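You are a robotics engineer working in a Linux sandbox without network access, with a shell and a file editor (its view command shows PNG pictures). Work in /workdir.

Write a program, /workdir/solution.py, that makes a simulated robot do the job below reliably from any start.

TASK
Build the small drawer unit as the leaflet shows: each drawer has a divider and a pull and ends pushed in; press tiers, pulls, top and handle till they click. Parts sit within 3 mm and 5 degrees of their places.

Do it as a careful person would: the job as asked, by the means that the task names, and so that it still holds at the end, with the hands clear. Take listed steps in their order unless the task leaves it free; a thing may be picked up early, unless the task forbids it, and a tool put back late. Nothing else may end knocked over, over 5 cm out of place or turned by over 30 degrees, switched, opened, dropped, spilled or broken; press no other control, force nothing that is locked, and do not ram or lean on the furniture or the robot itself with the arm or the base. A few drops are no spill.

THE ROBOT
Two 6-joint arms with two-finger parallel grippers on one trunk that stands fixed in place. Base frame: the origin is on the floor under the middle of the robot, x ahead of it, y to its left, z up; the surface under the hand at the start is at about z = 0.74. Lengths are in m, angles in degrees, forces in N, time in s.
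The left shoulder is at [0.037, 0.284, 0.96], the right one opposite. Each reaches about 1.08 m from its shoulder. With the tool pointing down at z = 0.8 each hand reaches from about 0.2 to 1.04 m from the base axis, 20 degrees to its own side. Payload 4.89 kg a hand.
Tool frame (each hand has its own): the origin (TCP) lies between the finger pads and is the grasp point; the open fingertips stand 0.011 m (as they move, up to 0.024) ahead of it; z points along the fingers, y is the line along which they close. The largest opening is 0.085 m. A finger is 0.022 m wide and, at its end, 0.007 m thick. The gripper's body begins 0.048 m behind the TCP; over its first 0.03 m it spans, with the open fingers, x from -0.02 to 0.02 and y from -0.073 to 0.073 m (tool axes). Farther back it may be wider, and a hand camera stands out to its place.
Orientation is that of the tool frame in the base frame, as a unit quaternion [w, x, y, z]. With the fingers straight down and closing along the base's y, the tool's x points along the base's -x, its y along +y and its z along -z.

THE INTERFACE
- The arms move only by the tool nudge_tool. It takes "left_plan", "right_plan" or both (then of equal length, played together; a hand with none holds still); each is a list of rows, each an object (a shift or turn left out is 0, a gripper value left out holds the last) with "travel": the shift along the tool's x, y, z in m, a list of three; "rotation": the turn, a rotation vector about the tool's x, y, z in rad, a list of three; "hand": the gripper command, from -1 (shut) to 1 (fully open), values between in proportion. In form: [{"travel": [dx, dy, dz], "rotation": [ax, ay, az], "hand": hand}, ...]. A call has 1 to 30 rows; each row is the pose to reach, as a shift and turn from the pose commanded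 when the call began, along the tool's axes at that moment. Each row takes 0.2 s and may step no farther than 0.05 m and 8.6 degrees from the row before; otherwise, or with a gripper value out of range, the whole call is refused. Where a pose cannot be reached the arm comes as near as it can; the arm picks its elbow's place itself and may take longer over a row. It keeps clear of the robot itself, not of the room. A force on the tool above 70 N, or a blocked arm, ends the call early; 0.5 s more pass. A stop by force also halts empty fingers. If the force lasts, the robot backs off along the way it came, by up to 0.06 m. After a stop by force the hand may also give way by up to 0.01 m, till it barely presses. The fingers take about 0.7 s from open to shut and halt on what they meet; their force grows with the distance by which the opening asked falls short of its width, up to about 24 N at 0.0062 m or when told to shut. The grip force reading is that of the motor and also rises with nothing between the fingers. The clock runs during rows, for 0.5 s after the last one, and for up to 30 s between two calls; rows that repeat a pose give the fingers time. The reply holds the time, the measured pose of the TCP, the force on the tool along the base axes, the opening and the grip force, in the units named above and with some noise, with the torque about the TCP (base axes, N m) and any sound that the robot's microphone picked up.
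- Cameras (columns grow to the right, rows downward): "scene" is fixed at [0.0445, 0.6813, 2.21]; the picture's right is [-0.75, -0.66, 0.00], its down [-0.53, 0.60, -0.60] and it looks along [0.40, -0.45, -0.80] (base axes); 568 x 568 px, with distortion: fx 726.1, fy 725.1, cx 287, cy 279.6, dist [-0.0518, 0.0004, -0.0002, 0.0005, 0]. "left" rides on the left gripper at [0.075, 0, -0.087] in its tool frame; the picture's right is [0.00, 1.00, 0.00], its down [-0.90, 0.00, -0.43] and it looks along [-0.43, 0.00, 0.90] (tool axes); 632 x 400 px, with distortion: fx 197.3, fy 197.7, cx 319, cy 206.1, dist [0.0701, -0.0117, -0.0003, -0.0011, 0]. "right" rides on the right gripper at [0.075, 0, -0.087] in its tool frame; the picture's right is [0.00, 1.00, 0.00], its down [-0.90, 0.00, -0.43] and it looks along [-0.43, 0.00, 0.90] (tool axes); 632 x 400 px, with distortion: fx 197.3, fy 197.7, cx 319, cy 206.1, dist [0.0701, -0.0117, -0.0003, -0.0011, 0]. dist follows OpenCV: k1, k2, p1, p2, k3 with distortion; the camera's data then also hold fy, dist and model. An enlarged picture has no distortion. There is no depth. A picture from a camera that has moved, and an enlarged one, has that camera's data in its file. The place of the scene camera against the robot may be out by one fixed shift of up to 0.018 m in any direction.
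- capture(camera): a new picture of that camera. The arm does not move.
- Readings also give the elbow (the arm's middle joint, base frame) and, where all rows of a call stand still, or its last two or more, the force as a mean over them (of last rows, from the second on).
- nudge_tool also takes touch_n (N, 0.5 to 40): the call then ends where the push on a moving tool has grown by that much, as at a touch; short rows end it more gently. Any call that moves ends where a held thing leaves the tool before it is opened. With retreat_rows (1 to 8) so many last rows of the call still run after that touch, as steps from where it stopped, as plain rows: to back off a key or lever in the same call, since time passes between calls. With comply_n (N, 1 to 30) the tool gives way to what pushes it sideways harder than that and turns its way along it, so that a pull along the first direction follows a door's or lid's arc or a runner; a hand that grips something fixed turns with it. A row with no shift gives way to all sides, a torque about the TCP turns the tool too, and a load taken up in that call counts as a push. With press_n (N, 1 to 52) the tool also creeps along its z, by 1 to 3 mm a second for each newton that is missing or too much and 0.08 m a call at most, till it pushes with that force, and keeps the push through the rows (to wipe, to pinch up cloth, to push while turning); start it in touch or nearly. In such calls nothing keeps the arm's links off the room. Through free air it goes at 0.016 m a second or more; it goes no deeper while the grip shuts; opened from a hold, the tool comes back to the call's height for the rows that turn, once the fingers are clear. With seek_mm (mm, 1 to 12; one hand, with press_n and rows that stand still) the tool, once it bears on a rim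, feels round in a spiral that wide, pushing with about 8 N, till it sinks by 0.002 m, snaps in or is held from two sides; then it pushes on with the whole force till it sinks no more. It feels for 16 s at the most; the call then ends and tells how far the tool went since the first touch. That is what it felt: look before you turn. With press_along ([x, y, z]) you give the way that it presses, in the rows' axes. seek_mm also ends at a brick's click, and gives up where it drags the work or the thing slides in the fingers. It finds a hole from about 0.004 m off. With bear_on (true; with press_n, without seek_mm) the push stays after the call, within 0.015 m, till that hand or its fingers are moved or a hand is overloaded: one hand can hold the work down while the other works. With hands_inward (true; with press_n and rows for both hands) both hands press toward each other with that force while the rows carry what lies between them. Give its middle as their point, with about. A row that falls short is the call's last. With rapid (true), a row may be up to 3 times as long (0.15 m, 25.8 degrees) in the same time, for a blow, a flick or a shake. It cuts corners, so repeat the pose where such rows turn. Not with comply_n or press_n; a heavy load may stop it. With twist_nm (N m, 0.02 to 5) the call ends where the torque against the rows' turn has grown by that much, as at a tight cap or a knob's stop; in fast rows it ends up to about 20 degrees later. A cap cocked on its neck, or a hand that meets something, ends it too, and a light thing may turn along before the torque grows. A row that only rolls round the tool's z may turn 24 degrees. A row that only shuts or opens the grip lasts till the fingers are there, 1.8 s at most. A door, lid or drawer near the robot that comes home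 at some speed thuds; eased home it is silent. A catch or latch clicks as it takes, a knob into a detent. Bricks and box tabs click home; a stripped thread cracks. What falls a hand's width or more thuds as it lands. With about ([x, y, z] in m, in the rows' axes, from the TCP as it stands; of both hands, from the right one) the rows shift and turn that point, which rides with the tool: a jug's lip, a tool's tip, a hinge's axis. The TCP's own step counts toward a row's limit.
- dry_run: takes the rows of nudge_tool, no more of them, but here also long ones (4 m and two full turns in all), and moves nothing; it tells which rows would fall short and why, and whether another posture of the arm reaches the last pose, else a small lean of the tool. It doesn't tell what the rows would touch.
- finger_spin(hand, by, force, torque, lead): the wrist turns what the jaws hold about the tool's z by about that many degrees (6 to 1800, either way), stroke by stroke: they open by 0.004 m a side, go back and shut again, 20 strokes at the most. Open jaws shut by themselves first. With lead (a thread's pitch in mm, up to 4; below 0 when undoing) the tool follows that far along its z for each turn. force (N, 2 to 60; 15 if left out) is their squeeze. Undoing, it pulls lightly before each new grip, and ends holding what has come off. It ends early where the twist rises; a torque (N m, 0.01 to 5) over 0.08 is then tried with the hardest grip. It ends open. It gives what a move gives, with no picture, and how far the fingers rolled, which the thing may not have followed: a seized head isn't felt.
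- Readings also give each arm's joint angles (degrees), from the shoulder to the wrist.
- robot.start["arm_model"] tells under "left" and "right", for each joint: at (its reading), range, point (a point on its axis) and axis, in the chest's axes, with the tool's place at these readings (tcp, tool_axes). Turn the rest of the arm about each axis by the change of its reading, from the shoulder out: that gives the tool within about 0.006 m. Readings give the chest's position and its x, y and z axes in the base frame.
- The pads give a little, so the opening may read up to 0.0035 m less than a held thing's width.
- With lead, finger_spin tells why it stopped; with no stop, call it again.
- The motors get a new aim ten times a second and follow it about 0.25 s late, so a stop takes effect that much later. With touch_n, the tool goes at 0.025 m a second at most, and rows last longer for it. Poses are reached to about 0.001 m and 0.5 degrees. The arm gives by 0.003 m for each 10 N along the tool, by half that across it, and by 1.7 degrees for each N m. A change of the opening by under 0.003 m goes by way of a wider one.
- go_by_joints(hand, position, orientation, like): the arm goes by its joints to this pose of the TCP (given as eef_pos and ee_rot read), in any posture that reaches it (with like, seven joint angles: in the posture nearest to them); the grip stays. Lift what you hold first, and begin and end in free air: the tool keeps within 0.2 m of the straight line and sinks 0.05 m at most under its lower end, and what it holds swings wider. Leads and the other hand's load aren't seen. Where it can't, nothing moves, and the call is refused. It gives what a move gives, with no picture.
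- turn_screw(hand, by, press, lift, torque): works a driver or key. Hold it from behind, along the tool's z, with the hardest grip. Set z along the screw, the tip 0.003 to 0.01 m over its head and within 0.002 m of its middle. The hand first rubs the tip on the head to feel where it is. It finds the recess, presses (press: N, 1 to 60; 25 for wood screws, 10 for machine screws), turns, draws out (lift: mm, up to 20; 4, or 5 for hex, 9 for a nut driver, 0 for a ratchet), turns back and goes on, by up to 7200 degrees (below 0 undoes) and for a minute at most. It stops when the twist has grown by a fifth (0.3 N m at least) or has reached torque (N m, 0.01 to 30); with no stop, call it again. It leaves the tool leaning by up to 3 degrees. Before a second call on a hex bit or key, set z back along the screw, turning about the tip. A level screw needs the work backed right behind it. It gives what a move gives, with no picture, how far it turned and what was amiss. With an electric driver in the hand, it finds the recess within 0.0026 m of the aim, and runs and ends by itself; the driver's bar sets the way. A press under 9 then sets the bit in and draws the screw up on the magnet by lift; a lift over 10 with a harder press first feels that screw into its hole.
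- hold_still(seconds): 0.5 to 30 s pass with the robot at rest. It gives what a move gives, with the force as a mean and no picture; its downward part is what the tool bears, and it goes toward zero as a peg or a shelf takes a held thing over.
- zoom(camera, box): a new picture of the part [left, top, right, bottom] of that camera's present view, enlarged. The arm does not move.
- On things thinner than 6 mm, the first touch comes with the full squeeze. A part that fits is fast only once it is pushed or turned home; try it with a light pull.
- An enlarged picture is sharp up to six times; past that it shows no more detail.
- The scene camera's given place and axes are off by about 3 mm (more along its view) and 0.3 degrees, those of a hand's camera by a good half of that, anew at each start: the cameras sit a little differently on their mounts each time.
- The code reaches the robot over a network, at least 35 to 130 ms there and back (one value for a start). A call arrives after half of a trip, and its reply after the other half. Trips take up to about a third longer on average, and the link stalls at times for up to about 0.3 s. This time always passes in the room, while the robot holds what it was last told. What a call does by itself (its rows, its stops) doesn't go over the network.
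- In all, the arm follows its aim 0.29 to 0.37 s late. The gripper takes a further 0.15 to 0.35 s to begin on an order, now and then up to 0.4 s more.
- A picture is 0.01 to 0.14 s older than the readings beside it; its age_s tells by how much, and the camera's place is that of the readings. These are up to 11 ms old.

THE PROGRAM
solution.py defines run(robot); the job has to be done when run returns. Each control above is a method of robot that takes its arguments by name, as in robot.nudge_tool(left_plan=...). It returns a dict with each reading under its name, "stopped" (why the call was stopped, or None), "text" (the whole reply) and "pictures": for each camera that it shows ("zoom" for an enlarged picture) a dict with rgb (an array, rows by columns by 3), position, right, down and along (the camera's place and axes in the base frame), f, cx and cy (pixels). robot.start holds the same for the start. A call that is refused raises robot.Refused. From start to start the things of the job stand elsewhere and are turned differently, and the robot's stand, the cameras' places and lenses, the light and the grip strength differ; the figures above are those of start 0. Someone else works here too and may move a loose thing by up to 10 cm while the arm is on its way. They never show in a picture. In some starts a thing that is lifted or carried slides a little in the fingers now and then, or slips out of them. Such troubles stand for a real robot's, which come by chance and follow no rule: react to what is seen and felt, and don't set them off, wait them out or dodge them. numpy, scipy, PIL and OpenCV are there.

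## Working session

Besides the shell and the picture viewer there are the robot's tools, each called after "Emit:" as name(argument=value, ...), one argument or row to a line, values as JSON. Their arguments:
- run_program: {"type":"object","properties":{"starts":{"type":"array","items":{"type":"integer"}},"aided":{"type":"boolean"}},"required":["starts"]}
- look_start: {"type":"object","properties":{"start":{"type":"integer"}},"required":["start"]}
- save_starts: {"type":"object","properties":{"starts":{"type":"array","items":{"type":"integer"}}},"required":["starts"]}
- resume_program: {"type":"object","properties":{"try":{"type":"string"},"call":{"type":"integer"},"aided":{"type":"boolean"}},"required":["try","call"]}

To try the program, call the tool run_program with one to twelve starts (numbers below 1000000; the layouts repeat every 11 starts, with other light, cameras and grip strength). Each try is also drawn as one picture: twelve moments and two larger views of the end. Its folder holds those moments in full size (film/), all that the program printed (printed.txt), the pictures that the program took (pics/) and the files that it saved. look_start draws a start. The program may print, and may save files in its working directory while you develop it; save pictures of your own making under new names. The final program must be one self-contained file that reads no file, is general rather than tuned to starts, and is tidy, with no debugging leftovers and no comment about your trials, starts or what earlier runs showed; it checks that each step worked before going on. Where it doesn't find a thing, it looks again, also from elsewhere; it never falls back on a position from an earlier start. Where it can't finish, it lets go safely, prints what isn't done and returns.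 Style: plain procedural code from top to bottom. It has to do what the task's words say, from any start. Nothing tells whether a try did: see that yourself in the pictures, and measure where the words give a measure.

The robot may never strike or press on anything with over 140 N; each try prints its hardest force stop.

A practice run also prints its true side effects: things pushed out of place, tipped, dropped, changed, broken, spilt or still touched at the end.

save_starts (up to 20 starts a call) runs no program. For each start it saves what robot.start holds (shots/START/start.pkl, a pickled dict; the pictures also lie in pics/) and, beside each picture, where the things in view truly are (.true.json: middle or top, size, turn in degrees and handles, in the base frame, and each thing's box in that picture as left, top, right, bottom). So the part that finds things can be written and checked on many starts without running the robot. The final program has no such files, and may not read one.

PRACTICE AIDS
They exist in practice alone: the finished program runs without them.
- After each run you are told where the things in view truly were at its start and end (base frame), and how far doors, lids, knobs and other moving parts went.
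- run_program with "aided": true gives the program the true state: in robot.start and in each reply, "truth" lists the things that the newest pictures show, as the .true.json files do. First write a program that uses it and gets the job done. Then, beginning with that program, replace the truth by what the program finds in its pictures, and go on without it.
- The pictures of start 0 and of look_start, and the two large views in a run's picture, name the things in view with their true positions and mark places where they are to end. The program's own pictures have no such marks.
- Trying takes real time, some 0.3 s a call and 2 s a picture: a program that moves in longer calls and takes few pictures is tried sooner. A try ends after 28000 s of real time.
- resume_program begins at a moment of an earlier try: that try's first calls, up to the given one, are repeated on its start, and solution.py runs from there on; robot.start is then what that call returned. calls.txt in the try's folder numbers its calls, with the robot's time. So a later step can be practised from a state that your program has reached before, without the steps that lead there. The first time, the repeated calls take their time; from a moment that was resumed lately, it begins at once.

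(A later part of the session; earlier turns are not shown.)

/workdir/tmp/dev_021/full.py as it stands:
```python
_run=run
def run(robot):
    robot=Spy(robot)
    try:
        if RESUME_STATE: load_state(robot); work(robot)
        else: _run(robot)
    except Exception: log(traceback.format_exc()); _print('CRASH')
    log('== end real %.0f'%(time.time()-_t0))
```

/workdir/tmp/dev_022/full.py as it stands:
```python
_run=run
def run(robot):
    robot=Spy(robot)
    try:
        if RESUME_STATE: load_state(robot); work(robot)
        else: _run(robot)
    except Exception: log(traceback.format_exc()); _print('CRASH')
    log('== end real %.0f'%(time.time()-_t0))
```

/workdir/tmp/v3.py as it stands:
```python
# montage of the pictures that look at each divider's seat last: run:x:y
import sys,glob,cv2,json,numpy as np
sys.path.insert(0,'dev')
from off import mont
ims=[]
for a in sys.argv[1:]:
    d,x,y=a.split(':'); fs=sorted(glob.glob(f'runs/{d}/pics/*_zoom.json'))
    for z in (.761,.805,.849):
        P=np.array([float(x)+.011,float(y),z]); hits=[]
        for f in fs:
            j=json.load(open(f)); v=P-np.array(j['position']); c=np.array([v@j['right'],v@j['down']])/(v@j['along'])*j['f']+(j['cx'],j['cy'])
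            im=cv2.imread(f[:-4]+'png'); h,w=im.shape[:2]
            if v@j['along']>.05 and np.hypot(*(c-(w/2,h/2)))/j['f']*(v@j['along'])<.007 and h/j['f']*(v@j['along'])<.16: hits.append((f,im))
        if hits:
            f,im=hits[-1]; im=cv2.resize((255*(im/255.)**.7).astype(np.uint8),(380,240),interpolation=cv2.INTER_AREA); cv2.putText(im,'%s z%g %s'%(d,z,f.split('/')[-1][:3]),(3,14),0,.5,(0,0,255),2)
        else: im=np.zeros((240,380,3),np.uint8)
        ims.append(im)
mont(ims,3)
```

```bash
cd /workdir && ls runs/039_start85 && cat runs/039_start85/printed.txt && wc -l runs/039_start85/calls.txt && grep -n -i -E "snap|click|pop|thud|heard" runs/039_start85/calls.txt | head -50; head -5 runs/039_start85/calls.txt | cut -c1-300
```

```text
calls.txt
film
film.png
pics
printed.txt
solution.py
Trouble: the right hand was stopped on its way: stopped in row 11 (right hand): the held thing left the tool; the commanded pose is now the measured one
Not done: clicking a joint
356 runs/039_start85/calls.txt
1 2.8 s nudge_tool
2 2.8 s zoom
3 2.8 s zoom
4 4.8 s nudge_tool
5 4.8 s zoom
```

```bash
cd /workdir && python tmp/v3.py 039_start84:0.754:0.005; cat dev/p6_build.py
```

```text
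# ------------------------------------------------------------------ joining

# Where each kind of part sits on its base, and how far above that it first meets the base.
SEATS = {"drawer": (0, -0.001, 0.003), "pull": (0, -0.06957, 0.018), "divider": (0, 0.0121, 0.0024),
         "tier": (0, 0, 0.044), "tray": (0, 0, 0.044), "handle": (0, 0, 0.0043)}
RIMS = {"drawer": 0.047, "pull": 0.018, "divider": 0.034, "tier": 0.006, "tray": 0.006, "handle": 0.009}
# A part that is stopped between these heights over its seat may slide in along a chamfer, if pushed on with this force.
CHAMFERS = {"drawer": (0.006, 0.02, 4), "pull": (0.0035, 0.01, 5), "divider": (0.006, 0.02, 4),
            "tier": (0.0035, 0.008, 8), "tray": (0.0035, 0.008, 8), "handle": (0.0058, 0.0125, 9)}
PRESS_SPOTS = {"pull": (0, 0.006, 0.018), "tier": (0, 0, 0.003), "tray": (0, 0, 0.003), "handle": (0, 0, 0.0407)}

# Drawers and dividers go in leaning, so that one lower edge finds its wall first: that edge's x, z and the lean.
LEANING = {"drawer": [(42.5, 50, 6), (42.5, 36, 6), (46, 36, 6), (46, 36, 0), (45, 30, 0), (45, -4, 0)],
           "divider": [(40, 39, 6), (40, 28, 6), (43.2, 28, 6), (43.2, 28, 0), (42.4, 22, 0), (42.4, -4, 0)]}

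# Offsets in mm at which a part is tried in turn; those that lean find their x by themselves.
SEARCH = [(0, 0), (0, 0), (0, 1), (0, -1), (1, 0), (-1, 0), (0, 1.9), (0, -1.9),
          (1, 1), (-1, -1), (1, -1), (-1, 1), (1.9, 0), (-1.9, 0)]
LEANING_SEARCH = [(0, 0), (0, -0.9), (0, 0.9), (-1.2, 0), (0, -1.8), (0, 1.8), (1.2, 0), (0, 0),
                  (-1.2, 0.9), (1.2, -0.9), (0, -2.7), (0, 2.7), (-2.2, -0.5), (2.2, 0.5)]


def way_in(kind):
    """Where a part is lowered, from its seat: a drawer comes down further forward, and then slides in."""
    return pose((0, -0.02 * (kind == "drawer"), 0))


def descent(kind):
    """The poses, from its seat, through which a part is lowered. The handle stops short, not to jolt the stack."""
    if kind not in LEANING:
        return [pose((0.004 if kind == "handle" else -0.002) * UP)]
    edge = pose((-SHAPES[kind]["high"][0], 0, 0))
    return [pose((x * MM, 0, z * MM), turn((0, 1, 0), lean)) @ edge for x, z, lean in LEANING[kind]]


def plan_joining(part, base):
    place = base["pose"] @ pose(SEATS[part["kind"]])
    places = [place, place @ pose(axes=turn(UP, 180))] if part["kind"] in SYMMETRIC else [place]
    return plan_move(part, places, 36, way_in(part["kind"]))


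def insert(part, base, seat):
    """Lowers the held part onto its seat; where it lands on a rim it is lifted and tried again."""
    hand, kind = holder_of(part), part["kind"]
    entry, gate = seat @ way_in(kind), pose((RIMS[kind] + 0.005) * UP)
    hover = shifted(base["pose"] @ entry @ gate, 0.022 * UP) @ inverse(part["grip"])
    travel(hand, hover)
    watch(OTHER[hand], [part, base])
    if apart(world["aim"][hand], hover)[0] > 0.01:
        travel(hand, hover)
    for attempt, (x, y) in enumerate(LEANING_SEARCH if kind in LEANING else SEARCH):
        if attempt % 2 == 0:
            pictures = [look(hand, [part], 0.03 if kind == "pull" else 0.015), look(OTHER[hand], [part, base])]
            refit_in_hand(hand, pictures)
            if kind in TWO_FACED and attempt == 0:
                check_front(hand, pictures)
            if not follow(base, pictures):
                raise RuntimeError("the %s is not where it was" % base["name"])
            if plan_joining(part, base) is None:
                raise RuntimeError("the %s sits badly in the fingers" % part["name"])
        aim = base["pose"] @ entry @ pose((x * MM, y * MM, 0))
        clicks = world["clicks"]
        if guide(hand, [shifted(aim @ gate, 0.022 * UP * (attempt == 0)), aim @ gate], 0.004, touch_n=6):
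            raise RuntimeError("the %s was stopped above its seat" % part["name"])
        steps = [aim @ step for step in descent(kind)]
        guide(hand, steps, 0.0025, touch_n=3)
        low, high, force = CHAMFERS[kind]
        if low < part["pose"][2, 3] - aim[2, 3] < high and world["clicks"] <= clicks:
            guide(hand, steps[-1:], 0.0015, touch_n=force)
        if opening_of(hand) < 0.0007:
            raise RuntimeError("the %s has left the fingers" % part["name"])
        height = part["pose"][2, 3] - aim[2, 3]
        if height < (0.01 if kind in LEANING else low) or world["clicks"] > clicks:
            break
        guide(hand, [shifted(part["pose"], (gate[2, 3] - height + 0.002) * UP)], 0.004)
    else:
        raise RuntimeError("the %s does not go onto its seat" % part["name"])
    if kind == "drawer":
        guide(hand, [base["pose"] @ place @ pose((0, MM, height + MM)) for place in (entry, seat)], touch_n=4)
    let_go(hand)


def fingertip_plan(spots, ways, fits=lambda hand, tool: True):
    """The best hand and pose, if any, for the shut fingertips to touch one of the spots, pointing one of the ways."""
    for spot in spots:
        options = []
        for hand, axes in itertools.product(HANDS, ways):
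            tool = pose(spot - axes[:, 2] * tip_ahead(0), axes)
            near = tool @ pose(-0.012 * UP)
            cost = max(strain(hand, tool), strain(hand, shifted(near, 0.06 * UP)))
            if np.isfinite(cost) and clearance(near, 0, others_than()) > 0.003:
                distance, angle = apart(world["aim"][hand], near)
                options.append((cost + 5 * distance + angle / 200 + lean_of(tool) / 30, hand, tool))
        for _, hand, tool in sorted(options, key=lambda option: option[0]):
            if fits(hand, tool):
                return hand, tool
    return None, None


def ways_out(part):
    """Level shifts of a part, first those that run into nothing, keep it supported, and leave most room around it."""
    others, centre = others_than(part), centre_of(part)
    skin = carry(part["pose"], part["shape"]["skin"]) + 0.002 * UP
    foot = np.r_[centre[:2], skin[:, 2].min()]
    walls = np.vstack([carry(other["pose"], other["shape"]["skin"]) for other in others])
    options = []
    for length, yaw in itertools.product((0.008, 0.016, 0.028, 0.045), range(0, 360, 30)):
        shift = length * turn(UP, yaw)[:, 0]
        spot, distances = (foot + shift)[None], np.linalg.norm((walls - foot - shift)[:, :2], axis=1)
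        room = sum(distances[walls[:, 2] > foot[2] + height].min(initial=enough)
                   for height, enough in ((0.002, 0.045), (0.05, 0.08)))
        room += min(0.05, gap_to_room(spot)[0]) + 2 * min(0.06, table_margin(spot)[0])
        depth = max(-gap_to_parts(skin + share * shift, others, 0.0).min() for share in np.linspace(0.2, 1, 9))
        cost = 20 * depth + 3 * gap_to_all(spot, part)[0] + max(0, reach_to(spot)[0] - 0.8) - room
        options.append((cost + 0.012 * world["rng"].random(), shift))
    return [shift for _, shift in sorted(options, key=lambda option: option[0])]


def drag(part, shift):
    """Slides a part along with the shut fingertips on its top. Returns whether they get at it."""
    def has_room(hand, tool):
        gaps = (clearance(shifted(tool, 0.003 * UP + step), 0, others_than(part)) for step in (0, shift, 0.03 * UP))
        return min(gaps) > 0.002 and all(route(hand, shifted(tool, 0.07 * UP + step), 0) for step in (0, shift))

    skin, centre = carry(part["pose"], box_skin(part["shape"]["boxes"], 0.003)), centre_of(part)
    spots = []
    for distance in (0, 0.004, 0.008, 0.012, 0.022, 0.034):
        aim = centre + distance * shift / np.linalg.norm(shift)
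        nearest = skin[np.argsort(np.linalg.norm((skin - aim)[:, :2], axis=1))[:60]]
        spots.append(np.r_[nearest[0, :2], nearest[:, 2].max()])
    ways = [tool_axes(yaw, tilt) for yaw in range(0, 360, 15) for tilt in (0, -15, 15, 30, 45)]
    hand, tool = fingertip_plan(spots, ways, has_room)
    if hand is None:
        return False
    set_fingers(hand, 0)
    travel(hand, shifted(tool, 0.07 * UP))
    go(hand, shifted(tool, 0.008 * UP), 0.008, touch_n=4)
    if go(hand, shifted(tool, -0.008 * UP), 0.001, touch_n=3):
        start = world["aim"][hand]
        play({hand: [start] * 3 + straight(start, shifted(start, shift), 0.003)},
             press_n=3, press_along=(-start[2, :3]).tolist(), touch_n=12)
    go(hand, within_reach(hand, shifted(world["aim"][hand], 0.07 * UP)), 0.008)
    return True


def tug(part, shift):
    """Shifts a part in a loose grasp. Returns whether there is one."""
    for hand, grasp in itertools.islice(picks_of(part, [] if lies_flat(part) else loose_grasps_on(part)), 20):
        tool = part["pose"] @ grasp["tool"]
        gaps = [clearance(shifted(tool, share * shift), grasp["opening"], others_than(part)) for share in (0.5, 1)]
        if min(gaps) > 0.0016:
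            travel(hand, lifted(part, part["pose"], tool), grasp["opening"])
            go(hand, tool, 0.005, touch_n=4)
            set_fingers(hand, 0)
            go(hand, shifted(world["aim"][hand], shift + 2 * MM * UP), 0.004, touch_n=6)
            set_fingers(hand, grasp["opening"])
            go(hand, within_reach(hand, lifted(part, part["pose"], world["aim"][hand])), 0.008, touch_n=10)
            return True
    return False


def dislodge(part):
    """Shifts a part that no proper grasp gets at, best to where one will, and looks how it lies then."""
    def stays_stuck(shift):
        return not any(picks_of(dict(part, pose=shifted(part["pose"], shift))))

    shifts = sorted(ways_out(part)[:16], key=stays_stuck)
    shift = next((each for each in shifts if tug(part, each) or drag(part, each)), None)
    spot, base = centre_of(part), part["base"]
    lose(part)
    if shift is None:
        part["searched"].append(spot)
        raise RuntimeError("the fingers don't get at the %s" % part["name"])
    pictures = look_around(part, spot + shift)
    if base is None or follow(base, pictures):
        recognise(part, spot + shift, pictures, [])
    if part["pose"] is None:
        raise RuntimeError("the %s is not seen after shifting it" % part["name"])


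def press(part):
    """Presses a part down with the shut fingertips, ever harder, till it clicks."""
    hand, tool = fingertip_plan(carry(part["pose"], [PRESS_SPOTS[part["kind"]]]),
                                [tool_axes(yaw_of(part["pose"]) + yaw) for yaw in (0, 90, 180, 270)])
    if hand is None:
        raise RuntimeError("the fingertips don't get at the %s" % part["name"])
    above, clicks = shifted(tool, 0.06 * UP), world["clicks"]
    travel(hand, above, 0)
    go(hand, shifted(tool, 0.008 * UP), 0.012, touch_n=5)
    for depth in (3, 6, 8, 10, 12):
        if go(hand, shifted(tool, -depth * MM * UP), 0.002) or world["clicks"] > clicks or force_on(hand)[2] > 12:
            break
    play({hand: straight(world["aim"][hand], shifted(tool, 0.004 * UP), 0.003) + straight(tool, above, 0.015)})
    return hand


def inspect(part, base, seat, hand):
    """Looks how a part lies on its base. Returns how far that is from its seat, in m and degrees, if it is seen."""
    pictures = [look(hand, [part], 0.03 if part["kind"] == "pull" else 0.015), look(OTHER[hand], [part, base])]
    follow(base, pictures)
    result, home = {"edges": -1.0}, base["pose"] @ seat
    left_at = shifted(home, (part["pose"] - home)[:3, 3] * (1, 1, 0))
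    for place in (home, left_at, shifted(home, RIMS[part["kind"]] * UP)):
        if result["edges"] < 0.62:
            other = fit_at(part, place, pictures, (1.2, 1.2, 1.5, 1.5, 1.5, 1))
            if other["edges"] > result["edges"] + 0.04:
                result = dict(other, place=other["move"] @ place)
    if not is_sound(result, 0.35):
        return np.inf, np.inf
    mount(part, base, inverse(base["pose"]) @ result["place"])
    return apart(seat, part["seat"])


def join(part, base, plan):
    """Sets a part onto its base, presses it if it has to click, and checks how it sits."""
    hand, seat = plan["hand"], inverse(base["pose"]) @ plan["place"]
    if not holder_of(part):
        pick_up(part, plan)
    clicking, clicks, pops = part["kind"] in PRESS_SPOTS, world["clicks"], world["pops"]
    insert(part, base, seat)
    distance, angle = inspect(part, base, seat, hand)
    if clicking and world["clicks"] <= clicks and distance < CHAMFERS[part["kind"]][0] + 0.0005:
        distance, angle = inspect(part, base, seat, press(part))
    allowed = 0.004 if not clicking else 0.003 if world["pops"] > pops else 0.0015
    if world["clicks"] <= clicks and (distance > allowed or angle > 4):
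        part["astray"] = True
        raise RuntimeError("the %s does not sit right" % part["name"])
    part.update(placed=True, fast=clicking, astray=False)
    if part["kind"] == "drawer":
        seat = upright(*part["seat"][:2, 3], seat[2, 3], yaw_of(part["seat"]))
    mount(part, base, seat)


def push_in(drawer):
    """Pushes a drawer home by its pull."""
    front = drawer["base"]["pose"]
    inward = front[:3, 1]
    knob = carry(drawer["pose"] @ pose(SEATS["pull"]), (0, -0.012, 0.009))
    hand, tool = fingertip_plan([knob - 0.006 * inward - 0.006 * UP],
                                [tool_axes(yaw_of(front) + 90, tilt) for tilt in (45, 55)])
    if hand is None:
        raise RuntimeError("the fingertips don't get at the %s" % drawer["name"])
    back = shifted(tool, -0.02 * inward)
    travel(hand, shifted(back, -0.02 * inward), 0)
    go(hand, back, 0.005)
    go(hand, shifted(tool, (standing_out(drawer) + 0.002) * inward), 0.002, touch_n=6)
    mount(drawer, drawer["base"], pose(SEATS["drawer"]))
    go(hand, shifted(back, -0.02 * inward), 0.005)


def drawers_out(limit):
    """Looks at the front of the unit. Returns the drawers that stand out by more than the limit, top one first."""
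    drawers = [part for part in world["parts"] if part["kind"] == "drawer" and part["placed"]]
    pulls = [part for part in world["parts"] if part["kind"] == "pull" and part["placed"]]
    rest_hands()
    for hand in HANDS:
        watch(hand, pulls)
    pictures = [look(hand, drawers + pulls, 0.02) for hand in HANDS]
    seen = [drawer for drawer in sorted(drawers, key=lambda each: -each["pose"][2, 3]) if follow(drawer, pictures)]
    out = [drawer for drawer in seen if standing_out(drawer) > limit]
    if not out and len(seen) < len(drawers):
        raise RuntimeError("not every drawer is seen in the unit")
    return out


# ------------------------------------------------------------------ the job

def still_to_do():
    """The leaflet's steps that are left: the name or kind of each part, and the part that it goes onto."""
    def fitted(kind, base):
        return next((part for part in world["parts"] if part["kind"] == kind and part["placed"]
                     and base is not None and part["base"] is base), None)

    steps, base = [], None
    for name in ("grey tier", "purple tier", "yellow tier", "top tray", "handle"):
        part = named(name)
        steps += [] if part["placed"] else [(name, base)]
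        if part["kind"] == "tier":
            drawer = fitted("drawer", part)
            steps += [(kind, onto) for kind, onto in (("drawer", part), ("pull", drawer), ("divider", drawer))
                      if fitted(kind, onto) is None]
        base = part
    return steps


def rearrange(part, then=lambda moved: True):
    """Makes one move toward having a part where then(part) holds.

    The part is stood on a free place, passed to the other hand, or laid where
    that is possible; failing these, room is made around it.
    """
    plan = plan_parking(part, then)
    if plan:
        return set_down(part, plan)
    plan = plan_handover(part)
    if plan:
        return hand_over(part, plan)
    if holder_of(part):
        return lay_down(holder_of(part))
    part["astray"] = True
    plan = part["pose"][2, 2] < 0.9 and plan_parking(part, plan_handover, as_it_lies(part))
    if plan:
        return set_down(part, plan)
    skin = carry(part["pose"], part["shape"]["skin"])
    for other in sorted(others_than(part), key=lambda other: gap_to_parts(skin, [other], 0.2).min()):
        movable = not other["placed"] and not mounted_on(other)
        plan = movable and gap_to_parts(skin, [other], 0.05).min() < 0.04 and plan_parking(other)
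        if plan:
            return set_down(other, plan)
    return dislodge(part)


def lay_foundation(grey):
    """Makes one move toward having the grey tier on a clear site."""
    if "site" not in world:
        world["site"] = choose_site()
    site = world["site"]
    if in_the_way(site):
        return rearrange(grey if holder_of(grey) else in_the_way(site)[0])
    plan = plan_move(grey, [site], rescue=grey["astray"])
    if plan is None:
        return rearrange(grey, lambda moved: plan_move(moved, [site]))
    set_down(grey, plan)
    grey["placed"] = True


def is_entangled(part):
    """Whether a part lies in, on or against one that isn't kept in the rack."""
    others = [other for other in others_than(part) if other["kind"] in STEADY]
    return gap_to_parts(carry(part["pose"], part["shape"]["skin"]), others).min() < 0.005


def advance(wanted, base):
    """Makes one move toward the next step. What is in a hand comes first, then what has fallen."""
    parts = [part for part in others_than() if wanted in (part["name"], part["kind"]) and not part["placed"]]
    if not parts:
        raise RuntimeError("no %s is to be seen" % wanted)
    fallen = [part for part in others_than() if part["astray"]
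              and (part["kind"] in STEADY or part["kind"] == wanted and is_entangled(part))]
    urgent = [part for part in others_than() if holder_of(part)] or fallen
    if urgent and all(urgent[0] is not part for part in parts):
        return rearrange(urgent[0])
    if base is None:
        return lay_foundation(parts[0])
    parts.sort(key=lambda part: not part["astray"])
    parts = urgent[:1] or [part for part in parts if part["base"] is base] or parts
    plans = [(plan_joining(part, base), part) for part in parts]
    if any(plan for plan, _ in plans):
        plan, part = min((each for each in plans if each[0]), key=lambda each: each[0]["cost"])
        return join(part, base, plan)
    blockers = in_the_way(named("grey tier")["pose"])
    if blockers and not urgent:
        return rearrange(blockers[0])
    return rearrange(parts[0], lambda moved: plan_joining(moved, base))


def rest_hands():
    """Takes both hands up and out of the way."""
    for hand in sorted(HANDS, key=lambda each: -world["aim"][each][2, 3]):
        travel(hand, resting_tool(hand))


def back_off():
    """Notes what has slipped out of the fingers, and draws the hands away from whatever they are close to."""
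    for hand, part in world["held"].items():
        if part is not None:
            set_fingers(hand, 0)
            if opening_of(hand) < 0.0007:
                lose(part)
                world["held"][hand], part["astray"] = None, True
    for hand in sorted(HANDS, key=lambda each: world["held"][each] is not None):
        tool, load = tool_at(hand), world["held"][hand]
        if gap_between_arms(hand, tool, tool_at(OTHER[hand])) < 0:
            go(hand, tool @ pose(-0.1 * UP), 0.01, touch_n=20)
        elif clearance(tool, opening_of(hand), others_than(load), load) < 0.015:
            go(hand, within_reach(hand, shifted(tool, 0.06 * UP)), 0.006, touch_n=20)


def take_stock():
    """Finds out where everything is, at the start or after a step went wrong."""
    if world["calibrated"]:
        back_off()
        for hand, part in world["held"].items():
            if part is not None and (world["setbacks"] > 1 or not fingers_hold(hand, part["grasp"])):
                lay_down(hand)
        rest_hands()
        pictures = survey()
    else:
        pictures = survey() + overview(CLOSE_VIEWS)
        calibrate(pictures, 3.0)
        for part in mounted_on(None):
            if part["pose"] is not None:
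                confirm(part, pictures)
        calibrate(pictures, 1.0)
        world["calibrated"] = True
        map_obstacles(pictures)
    for part in mounted_on(None):
        if part["pose"] is None and part["kind"] != "rack":
            hunt(part, pictures)
    if all(part["pose"] is not None for part in world["parts"]):
        map_obstacles(pictures)


def run(robot):
    begin(robot)
    list_parts()
    unsure, finished, moves = True, False, collections.Counter()
    while not finished and moves[len(still_to_do())] < 14 and world["setbacks"] < 6:
        steps = still_to_do()
        moves[len(steps)] += 1
        try:
            if unsure:
                take_stock()
            if steps:
                advance(*steps[0])
            else:
                drawers = drawers_out(0.9 * MM if moves[0] < 2 else 1.7 * MM)
                for drawer in drawers:
                    push_in(drawer)
                finished = not drawers
            unsure, world["setbacks"] = False, 0
        except (RuntimeError, ValueError, robot.Refused) as trouble:
            print("Trouble:", trouble)
            unsure, world["setbacks"] = True, world["setbacks"] + 1
    for hand in HANDS:
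        try:
            if world["held"][hand] is not None:
                lay_down(hand)
            travel(hand, resting_tool(hand))
        except (RuntimeError, ValueError, robot.Refused) as trouble:
            print("Trouble:", trouble)
    left = [] if finished else [name for name, _ in still_to_do()] + ["pushing the drawers in"]
    left += ["clicking a joint"] * (sum(part["fast"] for part in world["parts"]) - world["clicks"])
    print("Not done: " + ", ".join(left) if left else "Done.")
```

View /workdir/tmp/a.png

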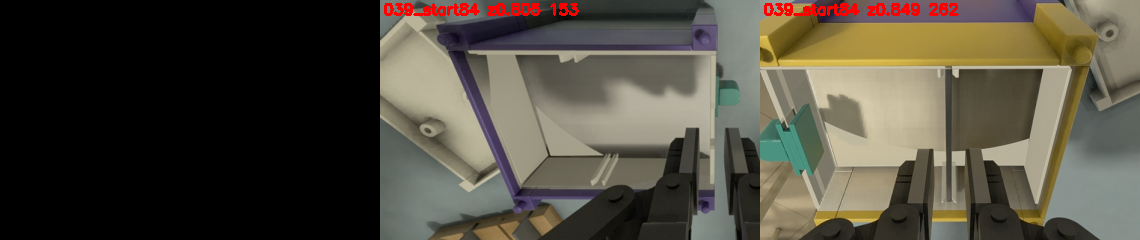

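View /workdir/runs/039_start85/film.png

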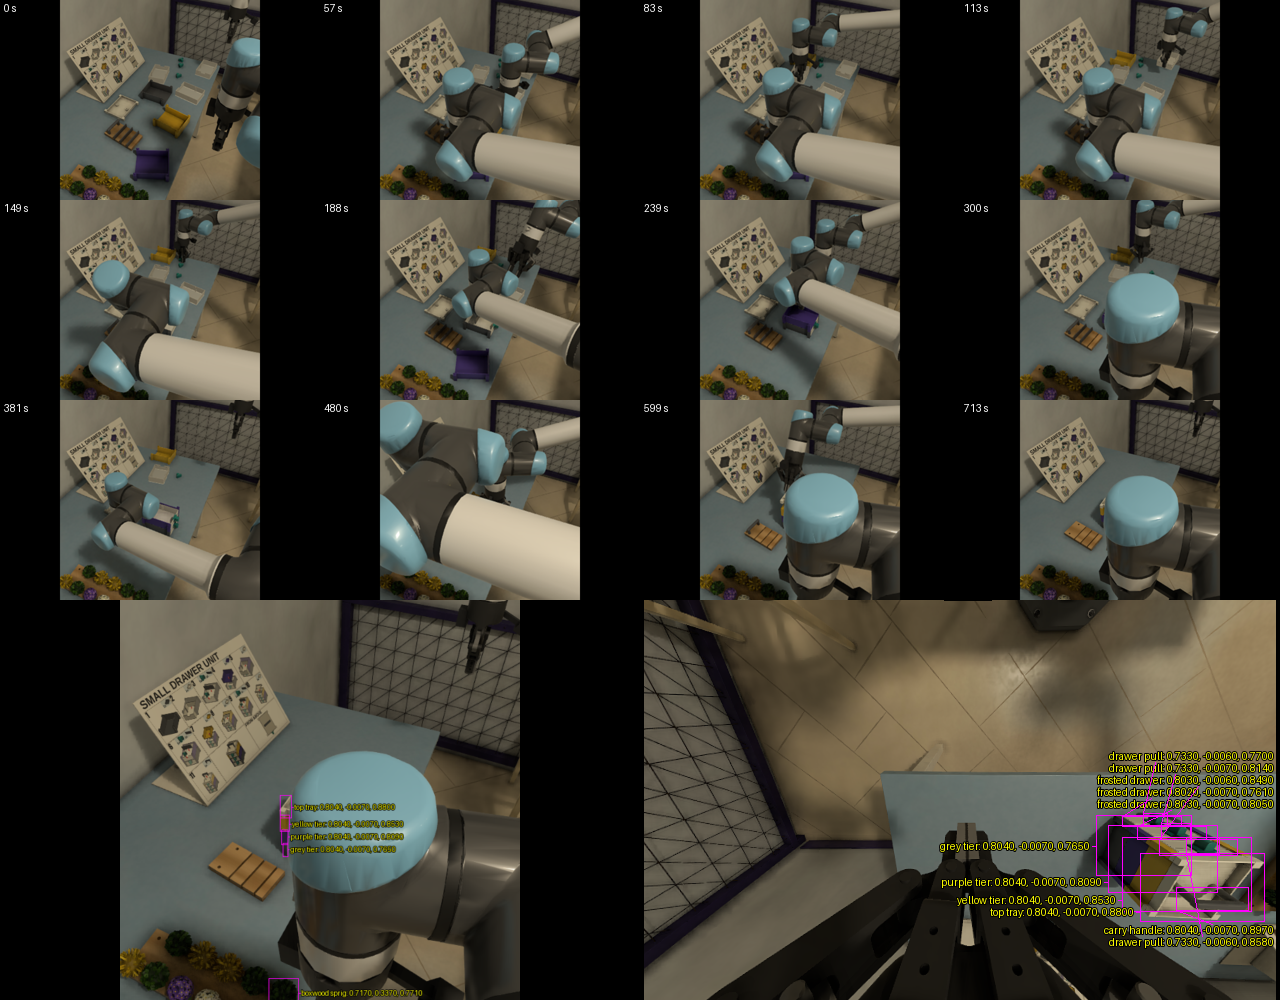

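```bash
cd /workdir && cat dev/p1_base.py | sed -n 1,400p | grep -n -A22 "def listen"; cat dev/build.py; cat tmp/v3.py; ls runs/039_start85/pics | wc -l
```

```text
355:def listen(reply):
356-    """Counts the joints that have clicked, less those that have popped open again."""
357-    sounds = reply["text"].partition("heard:")[2].partition("\n")[0]
358-    world["pops"] += sounds.count("pop")
359-    world["clicks"] += sounds.count("snap") + sounds.count("click") - sounds.count("pop")
360-
361-
362-def note(reply):
363-    world["reply"] = reply
364-    for hand, part in world["held"].items():
365-        if part is not None:
366-            part["pose"] = tool_at(hand) @ part["grip"]
367-    listen(reply)
368-
369-
370-def play(paths, opening=None, **options):
371-    """Takes each hand through its list of poses, one a row. Returns why it stopped early, or None.
372-
373-    Rows count from the commanded pose, which is not reported: it is kept as the
374-    hand's aim and drawn toward the readings by as much as it is in doubt.
375-    """
376-    count = max(len(path) for path in paths.values())
377-    count += count > 1 and not options
import sys,base64,glob
# usage: build.py tail [try call]
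parts=['p1_base','p2_see','p3_move','p4_find','p5_job','p6_build']
import os
s='\n\n'.join(open(f'/workdir/dev/{p}.py').read() for p in parts if os.path.exists(f'/workdir/dev/{p}.py'))
if sys.argv[1]!='final':
    st='None'; call=0
    if len(sys.argv)>2:
        call=int(sys.argv[3]); st=repr(base64.b64encode(open(glob.glob(f'/workdir/runs/{sys.argv[2]}*/state_{call:03d}.pkl')[0],'rb').read()).decode())
    s+=f'\n\nRESUME_CALL={call}\nRESUME_STATE={st}\n'+open('/workdir/dev/dbg.py').read()+open(f'/workdir/dev/{sys.argv[1]}.py').read()
open('/workdir/solution.py','w').write(s); compile(s,'s','exec')
# montage of the pictures that look at each divider's seat last: run:x:y
import sys,glob,cv2,json,numpy as np
sys.path.insert(0,'dev')
from off import mont
ims=[]
for a in sys.argv[1:]:
    d,x,y=a.split(':'); fs=sorted(glob.glob(f'runs/{d}/pics/*_zoom.json'))
    for z in (.761,.805,.849):
        P=np.array([float(x)+.011,float(y),z]); hits=[]
        for f in fs:
            j=json.load(open(f)); v=P-np.array(j['position']); c=np.array([v@j['right'],v@j['down']])/(v@j['along'])*j['f']+(j['cx'],j['cy'])
            im=cv2.imread(f[:-4]+'png'); h,w=im.shape[:2]
            if v@j['along']>.05 and np.hypot(*(c-(w/2,h/2)))/j['f']*(v@j['along'])<.007 and h/j['f']*(v@j['along'])<.16: hits.append((f,im))
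        if hits:
            f,im=hits[-1]; im=cv2.resize((255*(im/255.)**.7).astype(np.uint8),(380,240),interpolation=cv2.INTER_AREA); cv2.putText(im,'%s z%g %s'%(d,z,f.split('/')[-1][:3]),(3,14),0,.5,(0,0,255),2)
        else: im=np.zeros((240,380,3),np.uint8)
        ims.append(im)
mont(ims,3)
234
```

```bash
cd /workdir && cat tmp/v2.py; ls runs/039_start84/pics/*.png | xargs -n1 basename | tr '\n' ' '; echo; cat runs/039_start84/printed.txt; python tmp/v2.py 250 7 039_start84:60:205; cp tmp/a.png tmp/b.png; cat dev/dbg.py dev/full.py
```

```text
# montage of a run's zoom pictures between two calls: run:a:b[:every]
import sys,glob,cv2,numpy as np
sys.path.insert(0,'dev')
from off import mont
ims=[]; W=int(sys.argv[1]); n=int(sys.argv[2])
for a in sys.argv[3:]:
    d,*r=a.split(':')
    fs=sorted(glob.glob(f'runs/{d}/pics/*_zoom.png'),key=lambda f:int(f.split('/')[-1].split('_')[0]))
    for f in fs:
        c=int(f.split('/')[-1].split('_')[0])
        if (len(r)==1 and str(c) in r[0].split(',')) or (len(r)==2 and int(r[0])<=c<=int(r[1])):
            im=cv2.resize((255*(cv2.imread(f)/255.)**.7).astype(np.uint8),(W,W*400//632),interpolation=cv2.INTER_AREA); cv2.putText(im,'%s %d'%(d[-2:],c),(3,14),0,.5,(0,0,255),2); ims.append(im)
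mont(ims,n); print(len(ims))
000_left.png 000_right.png 000_scene.png 002_zoom.png 003_zoom.png 006_zoom.png 007_zoom.png 009_zoom.png 010_zoom.png 013_zoom.png 014_zoom.png 017_zoom.png 018_zoom.png 020_zoom.png 021_zoom.png 024_zoom.png 025_zoom.png 028_zoom.png 034_zoom.png 040_zoom.png 043_zoom.png 049_zoom.png 055_zoom.png 058_zoom.png 067_zoom.png 068_zoom.png 077_zoom.png 078_zoom.png 080_zoom.png 088_zoom.png 089_zoom.png 095_zoom.png 096_zoom.png 098_zoom.png 107_zoom.png 108_zoom.png 114_zoom.png 115_zoom.png 117_zoom.png 124_zoom.png 125_zoom.png 131_zoom.png 132_zoom.png 136_zoom.png 144_zoom.png 145_zoom.png 153_zoom.png 154_zoom.png 156_zoom.png 163_zoom.png 164_zoom.png 170_zoom.png 171_zoom.png 173_zoom.png 181_zoom.png 182_zoom.png 188_zoom.png 189_zoom.png 191_zoom.png 199_zoom.png 200_zoom.png 207_zoom.png 208_zoom.png 210_zoom.png 220_zoom.png 221_zoom.png 228_zoom.png 229_zoom.png 232_zoom.png 238_zoom.png 239_zoom.png 245_zoom.png 246_zoom.png 248_zoom.png 255_zoom.png 256_zoom.png 262_zoom.png 263_zoom.png 265_zoom.png 273_zoom.png 274_zoom.png 280_zoom.png 281_zoom.png 287_zoom.png 288_zoom.png 291_zoom.png 297_zoom.png 298_zoom.png 303_zoom.png 304_zoom.png 310_zoom.png 311_zoom.png 316_zoom.png 317_zoom.png 327_zoom.png 328_zoom.png 
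Done.
37
# ---- development harness
import pickle,time,traceback,re,base64,zlib
_log=open('log.txt','w'); _n=[RESUME_CALL]; _t0=time.time()
def log(*a):
    _log.write(' '.join(str(x) for x in a)+'\n'); _log.flush()
def r1(v,k=1,n=1): return np.round(np.asarray(v,float)*k,n).tolist()
def show(T): return r1(T[:3,3],1000)+r1(np.degrees(unscrew(T)[3:]),1,2)
class Spy:
    def __init__(s,robot): s.r=robot; s.start=robot.start; s.Refused=robot.Refused
    def __getattr__(s,name):
        f=getattr(s.r,name)
        def call(**k):
            if time.time()-_t0>CAP[0]: raise TimeoutError('cap')
            rep=f(**k); _n[0]+=1
            if 'truth' in rep: _truth[:]=[rep['truth']]
            if name!='zoom':
                hands=[h for h in HANDS if h+'_plan' in k]; t=rep['text']
                snd=' '.join(l for l in t.split('\n') if 'sound' in l.lower() or 'heard' in l.lower())
                log('#%d t%.1f'%(_n[0],rep['clock']),*['%s[%d] %s F%s o%.1f'%(h[0],len(k[h+'_plan']),r1(rep[h+'_eef_pos'],1000),r1(rep.get(h+'_mean force',rep[h+'_force'])),1000*rep[h+'_opening']) for h in hands],
                    {a:b for a,b in k.items() if 'plan' not in a and a!='press_along'} or '',('STOP:'+rep['stopped'][:110]) if rep['stopped'] else '',snd)
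            return rep
        return call
_truth=[]; CAP=[3300]
def save_state(tag):
    w={k:v for k,v in world.items() if k not in('robot','reply')}
    w['last_reply']={k:v for k,v in world['reply'].items() if k not in('pictures','truth')}
    w['lens']={h:dict(v,rgb=np.zeros(v['rgb'].shape,np.uint8)) for h,v in w['lens'].items()}
    open('state_%03d.pkl'%_n[0],'wb').write(zlib.compress(pickle.dumps(w))); log('== state',_n[0],tag,'real %.0f'%(time.time()-_t0))
def load_state(robot):
    world.update(pickle.loads(zlib.decompress(base64.b64decode(RESUME_STATE)))); world.update(robot=robot,reply=robot.start)
    for p in world['parts']: p['shape']=SHAPES[p['kind']]
_fit=fit; _quiet=[0]; _k=[0]
def fit(parts,pictures,frame,spread,rough=False):
    r=_fit(parts,pictures,frame,spread,rough)
    if not _quiet[0]:
        _k[0]+=1; d=inverse(frame)@r['move']@frame
        log('  fit%d'%_k[0],'+'.join(p['name'] for p in parts),[p['hand'][0] for p in pictures],'e%.2f c%.2f'%(r['edges'],r['colour']),[len(p[1]) for p in r['pairs']],show(d))
        ims=[]
        for pic in pictures[:3]:
            im=(255*(pic['rgb']/255.)**.7).astype(np.uint8)[...,::-1].copy()
            P,uv,n=edge_samples(parts,r['move'],pic,2)
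            if len(P)>1:
                st,pl=edge_peaks(pic,uv,n,3)
                for p,o in zip(uv,(st*np.exp(-.5*(pl/.8)**2)).max(1)): cv2.circle(im,tuple(np.round(p*4).astype(int)),2,(0,255,0) if o>.35 else (0,0,255),-1,cv2.LINE_AA,2)
            ims.append(cv2.resize(im,(632,400)))
        if ims: cv2.imwrite('fit%03d.jpg'%_k[0],np.hstack(ims),[1,85])
    return r
def _hush(f):
    def g(*a,**k):
        _quiet[0]+=1
        try: return f(*a,**k)
        finally: _quiet[0]-=1
    return g
best_pose=_hush(best_pose); calibrate=_hush(calibrate)

_snap=snap; _meta=[]
def snap(hand,box):
    p=_snap(hand,box); _meta.append(dict({k:v for k,v in p.items() if k!='rgb'},call=_n[0],truth=_truth[0] if _truth else None,parts=[(q['name'],q['pose']) for q in world['parts']])); pickle.dump(_meta,open('meta.pkl','wb')); return p
_print=print
def print(*a):
    log('PRINT',*a)
    if a and a[0]=='Trouble:': log(''.join(traceback.format_exc().splitlines(True)[-9:-1:2]))
    _print(*[str(x)[:90] for x in a])
def _wrap(name,pre,post=None):
    f=globals()[name]
    def g(*a,**k):
        if pre: log('>>',name,pre(*a,**k))
        r=f(*a,**k)
        if post: log('<<',name,post(r,*a,**k))
        return r
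    globals()[name]=g
def _adv(w,b):
    save_state(w); return w
_wrap('advance',_adv)
_wrap('pick_up',lambda p,pl:(p['name'],pl['hand'],'tilt',round(float(lean_of(p['pose']@pl['grasp']['tool']))),'w',round(pl['grasp']['width']*1000,1),r1(pl['grasp']['tool'][:3,3],1000,0),round(float(pl.get('cost',0)),1)))
_wrap('set_down',lambda p,pl:(p['name'],show(pl['place'])))
_wrap('hand_over',lambda p,pl:(p['name'],pl['hand'],show(pl['place']),show(pl['grasp']['tool']),show(pl['second']['tool'])))
_wrap('lay_down',lambda h:h)
def _hunt0(p,pics):
    save_state('hunt '+p['name']); return p['name']
_wrap('hunt',_hunt0,lambda r,p,pics:None if p['pose'] is None else (r1(centre_of(p),1000),'up',r1(p['pose'][2,:3],1,2),'yaw',round(yaw_of(p['pose'])),'TRUE',true_near(p,centre_of(p),.08)))
def true_near(p,c,r):
    return [(r1(t['centre'],1000,0),t.get('yaw'),t.get('tilt')) for t in (_truth[0] if _truth else []) if 'centre' in t and p['kind'] in t['name'].split()[-1] and np.linalg.norm(np.array(t['centre'])-c)<r]
_wrap('recognise',lambda p,s,pics,f:(save_state('recognise '+p['name']),r1(s,1000,0),true_near(p,s,.1))[1:],lambda r,p,s,pics,f:None if p['pose'] is None else (r1(centre_of(p),1000),'up',r1(p['pose'][2,:3],1,2),p['base'] and p['base']['name']))
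_wrap('drag',lambda p,s:(p['name'],r1(s,1000)),lambda r,p,s:r)
_wrap('tug',lambda p,s:(p['name'],r1(s,1000)),lambda r,p,s:r)
_lk=likeness
def likeness(p,v,a,m):
    r=_lk(p,v,a,m)
    if len(a)==1: log('<< fit_freely  likeness %.2f'%r[0])
    return r
_wrap('likely_spots',None,lambda r,p,v,s=():r1(r,1000,0))
fit_freely=_hush(fit_freely)
_wrap('fit_freely',None,lambda r,p,pics,poses:([round(r[1][k],2) for k in('edges','colour','gain')],r1(carry(r[0],p['shape']['middle']),1000),r1(r[0][2,:3],1,2),'gap',r1(gap_to_all(carry(r[0],p['shape']['skin']),p).min(),1000),fit([dict(p,pose=r[0])],pics,r[0],[.1]*6)['edges']>0))
_wrap('press',lambda p:p['name'])
_wrap('push_in',lambda p:(p['name'],show(p['seat'])))
_wrap('inspect',None,lambda r,p,b,s,h:(p['name'],show(inverse(s)@p['seat']) if r[0]<9 else [99]*6))
_wrap('refit_in_hand',None,lambda r,h,pics:show(world['held'][h]['grip']@world['held'][h]['grasp']['tool']))
_wrap('drawers_out',None,lambda r,l:[show(p['seat']) for p in world['parts'] if p['kind']=='drawer'])
_wrap('survey',lambda:'',lambda r:[(p['name'],None if p['pose'] is None else r1(p['pose'][:3,3],1000,0)+[round(yaw_of(p['pose']))]) for p in mounted_on(None)])
_wrap('take_stock',lambda:save_state('recover'))
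_wrap('guide',None,lambda r,h,places,*a,**k:show(inverse(places[-1])@world['held'][h]['pose']) if world['held'][h] else '')
_best=best_pose
def best_pose(part,pictures,poses):
    r=_best(part,pictures,poses); log('  best',part['name'],len(poses),'q%.2f'%r[1]); return r
_run=run
def run(robot):
    robot=Spy(robot)
    try:
        _run(robot)
    except Exception: log(traceback.format_exc()); _print('CRASH')
    log('== end real %.0f'%(time.time()-_t0))
```

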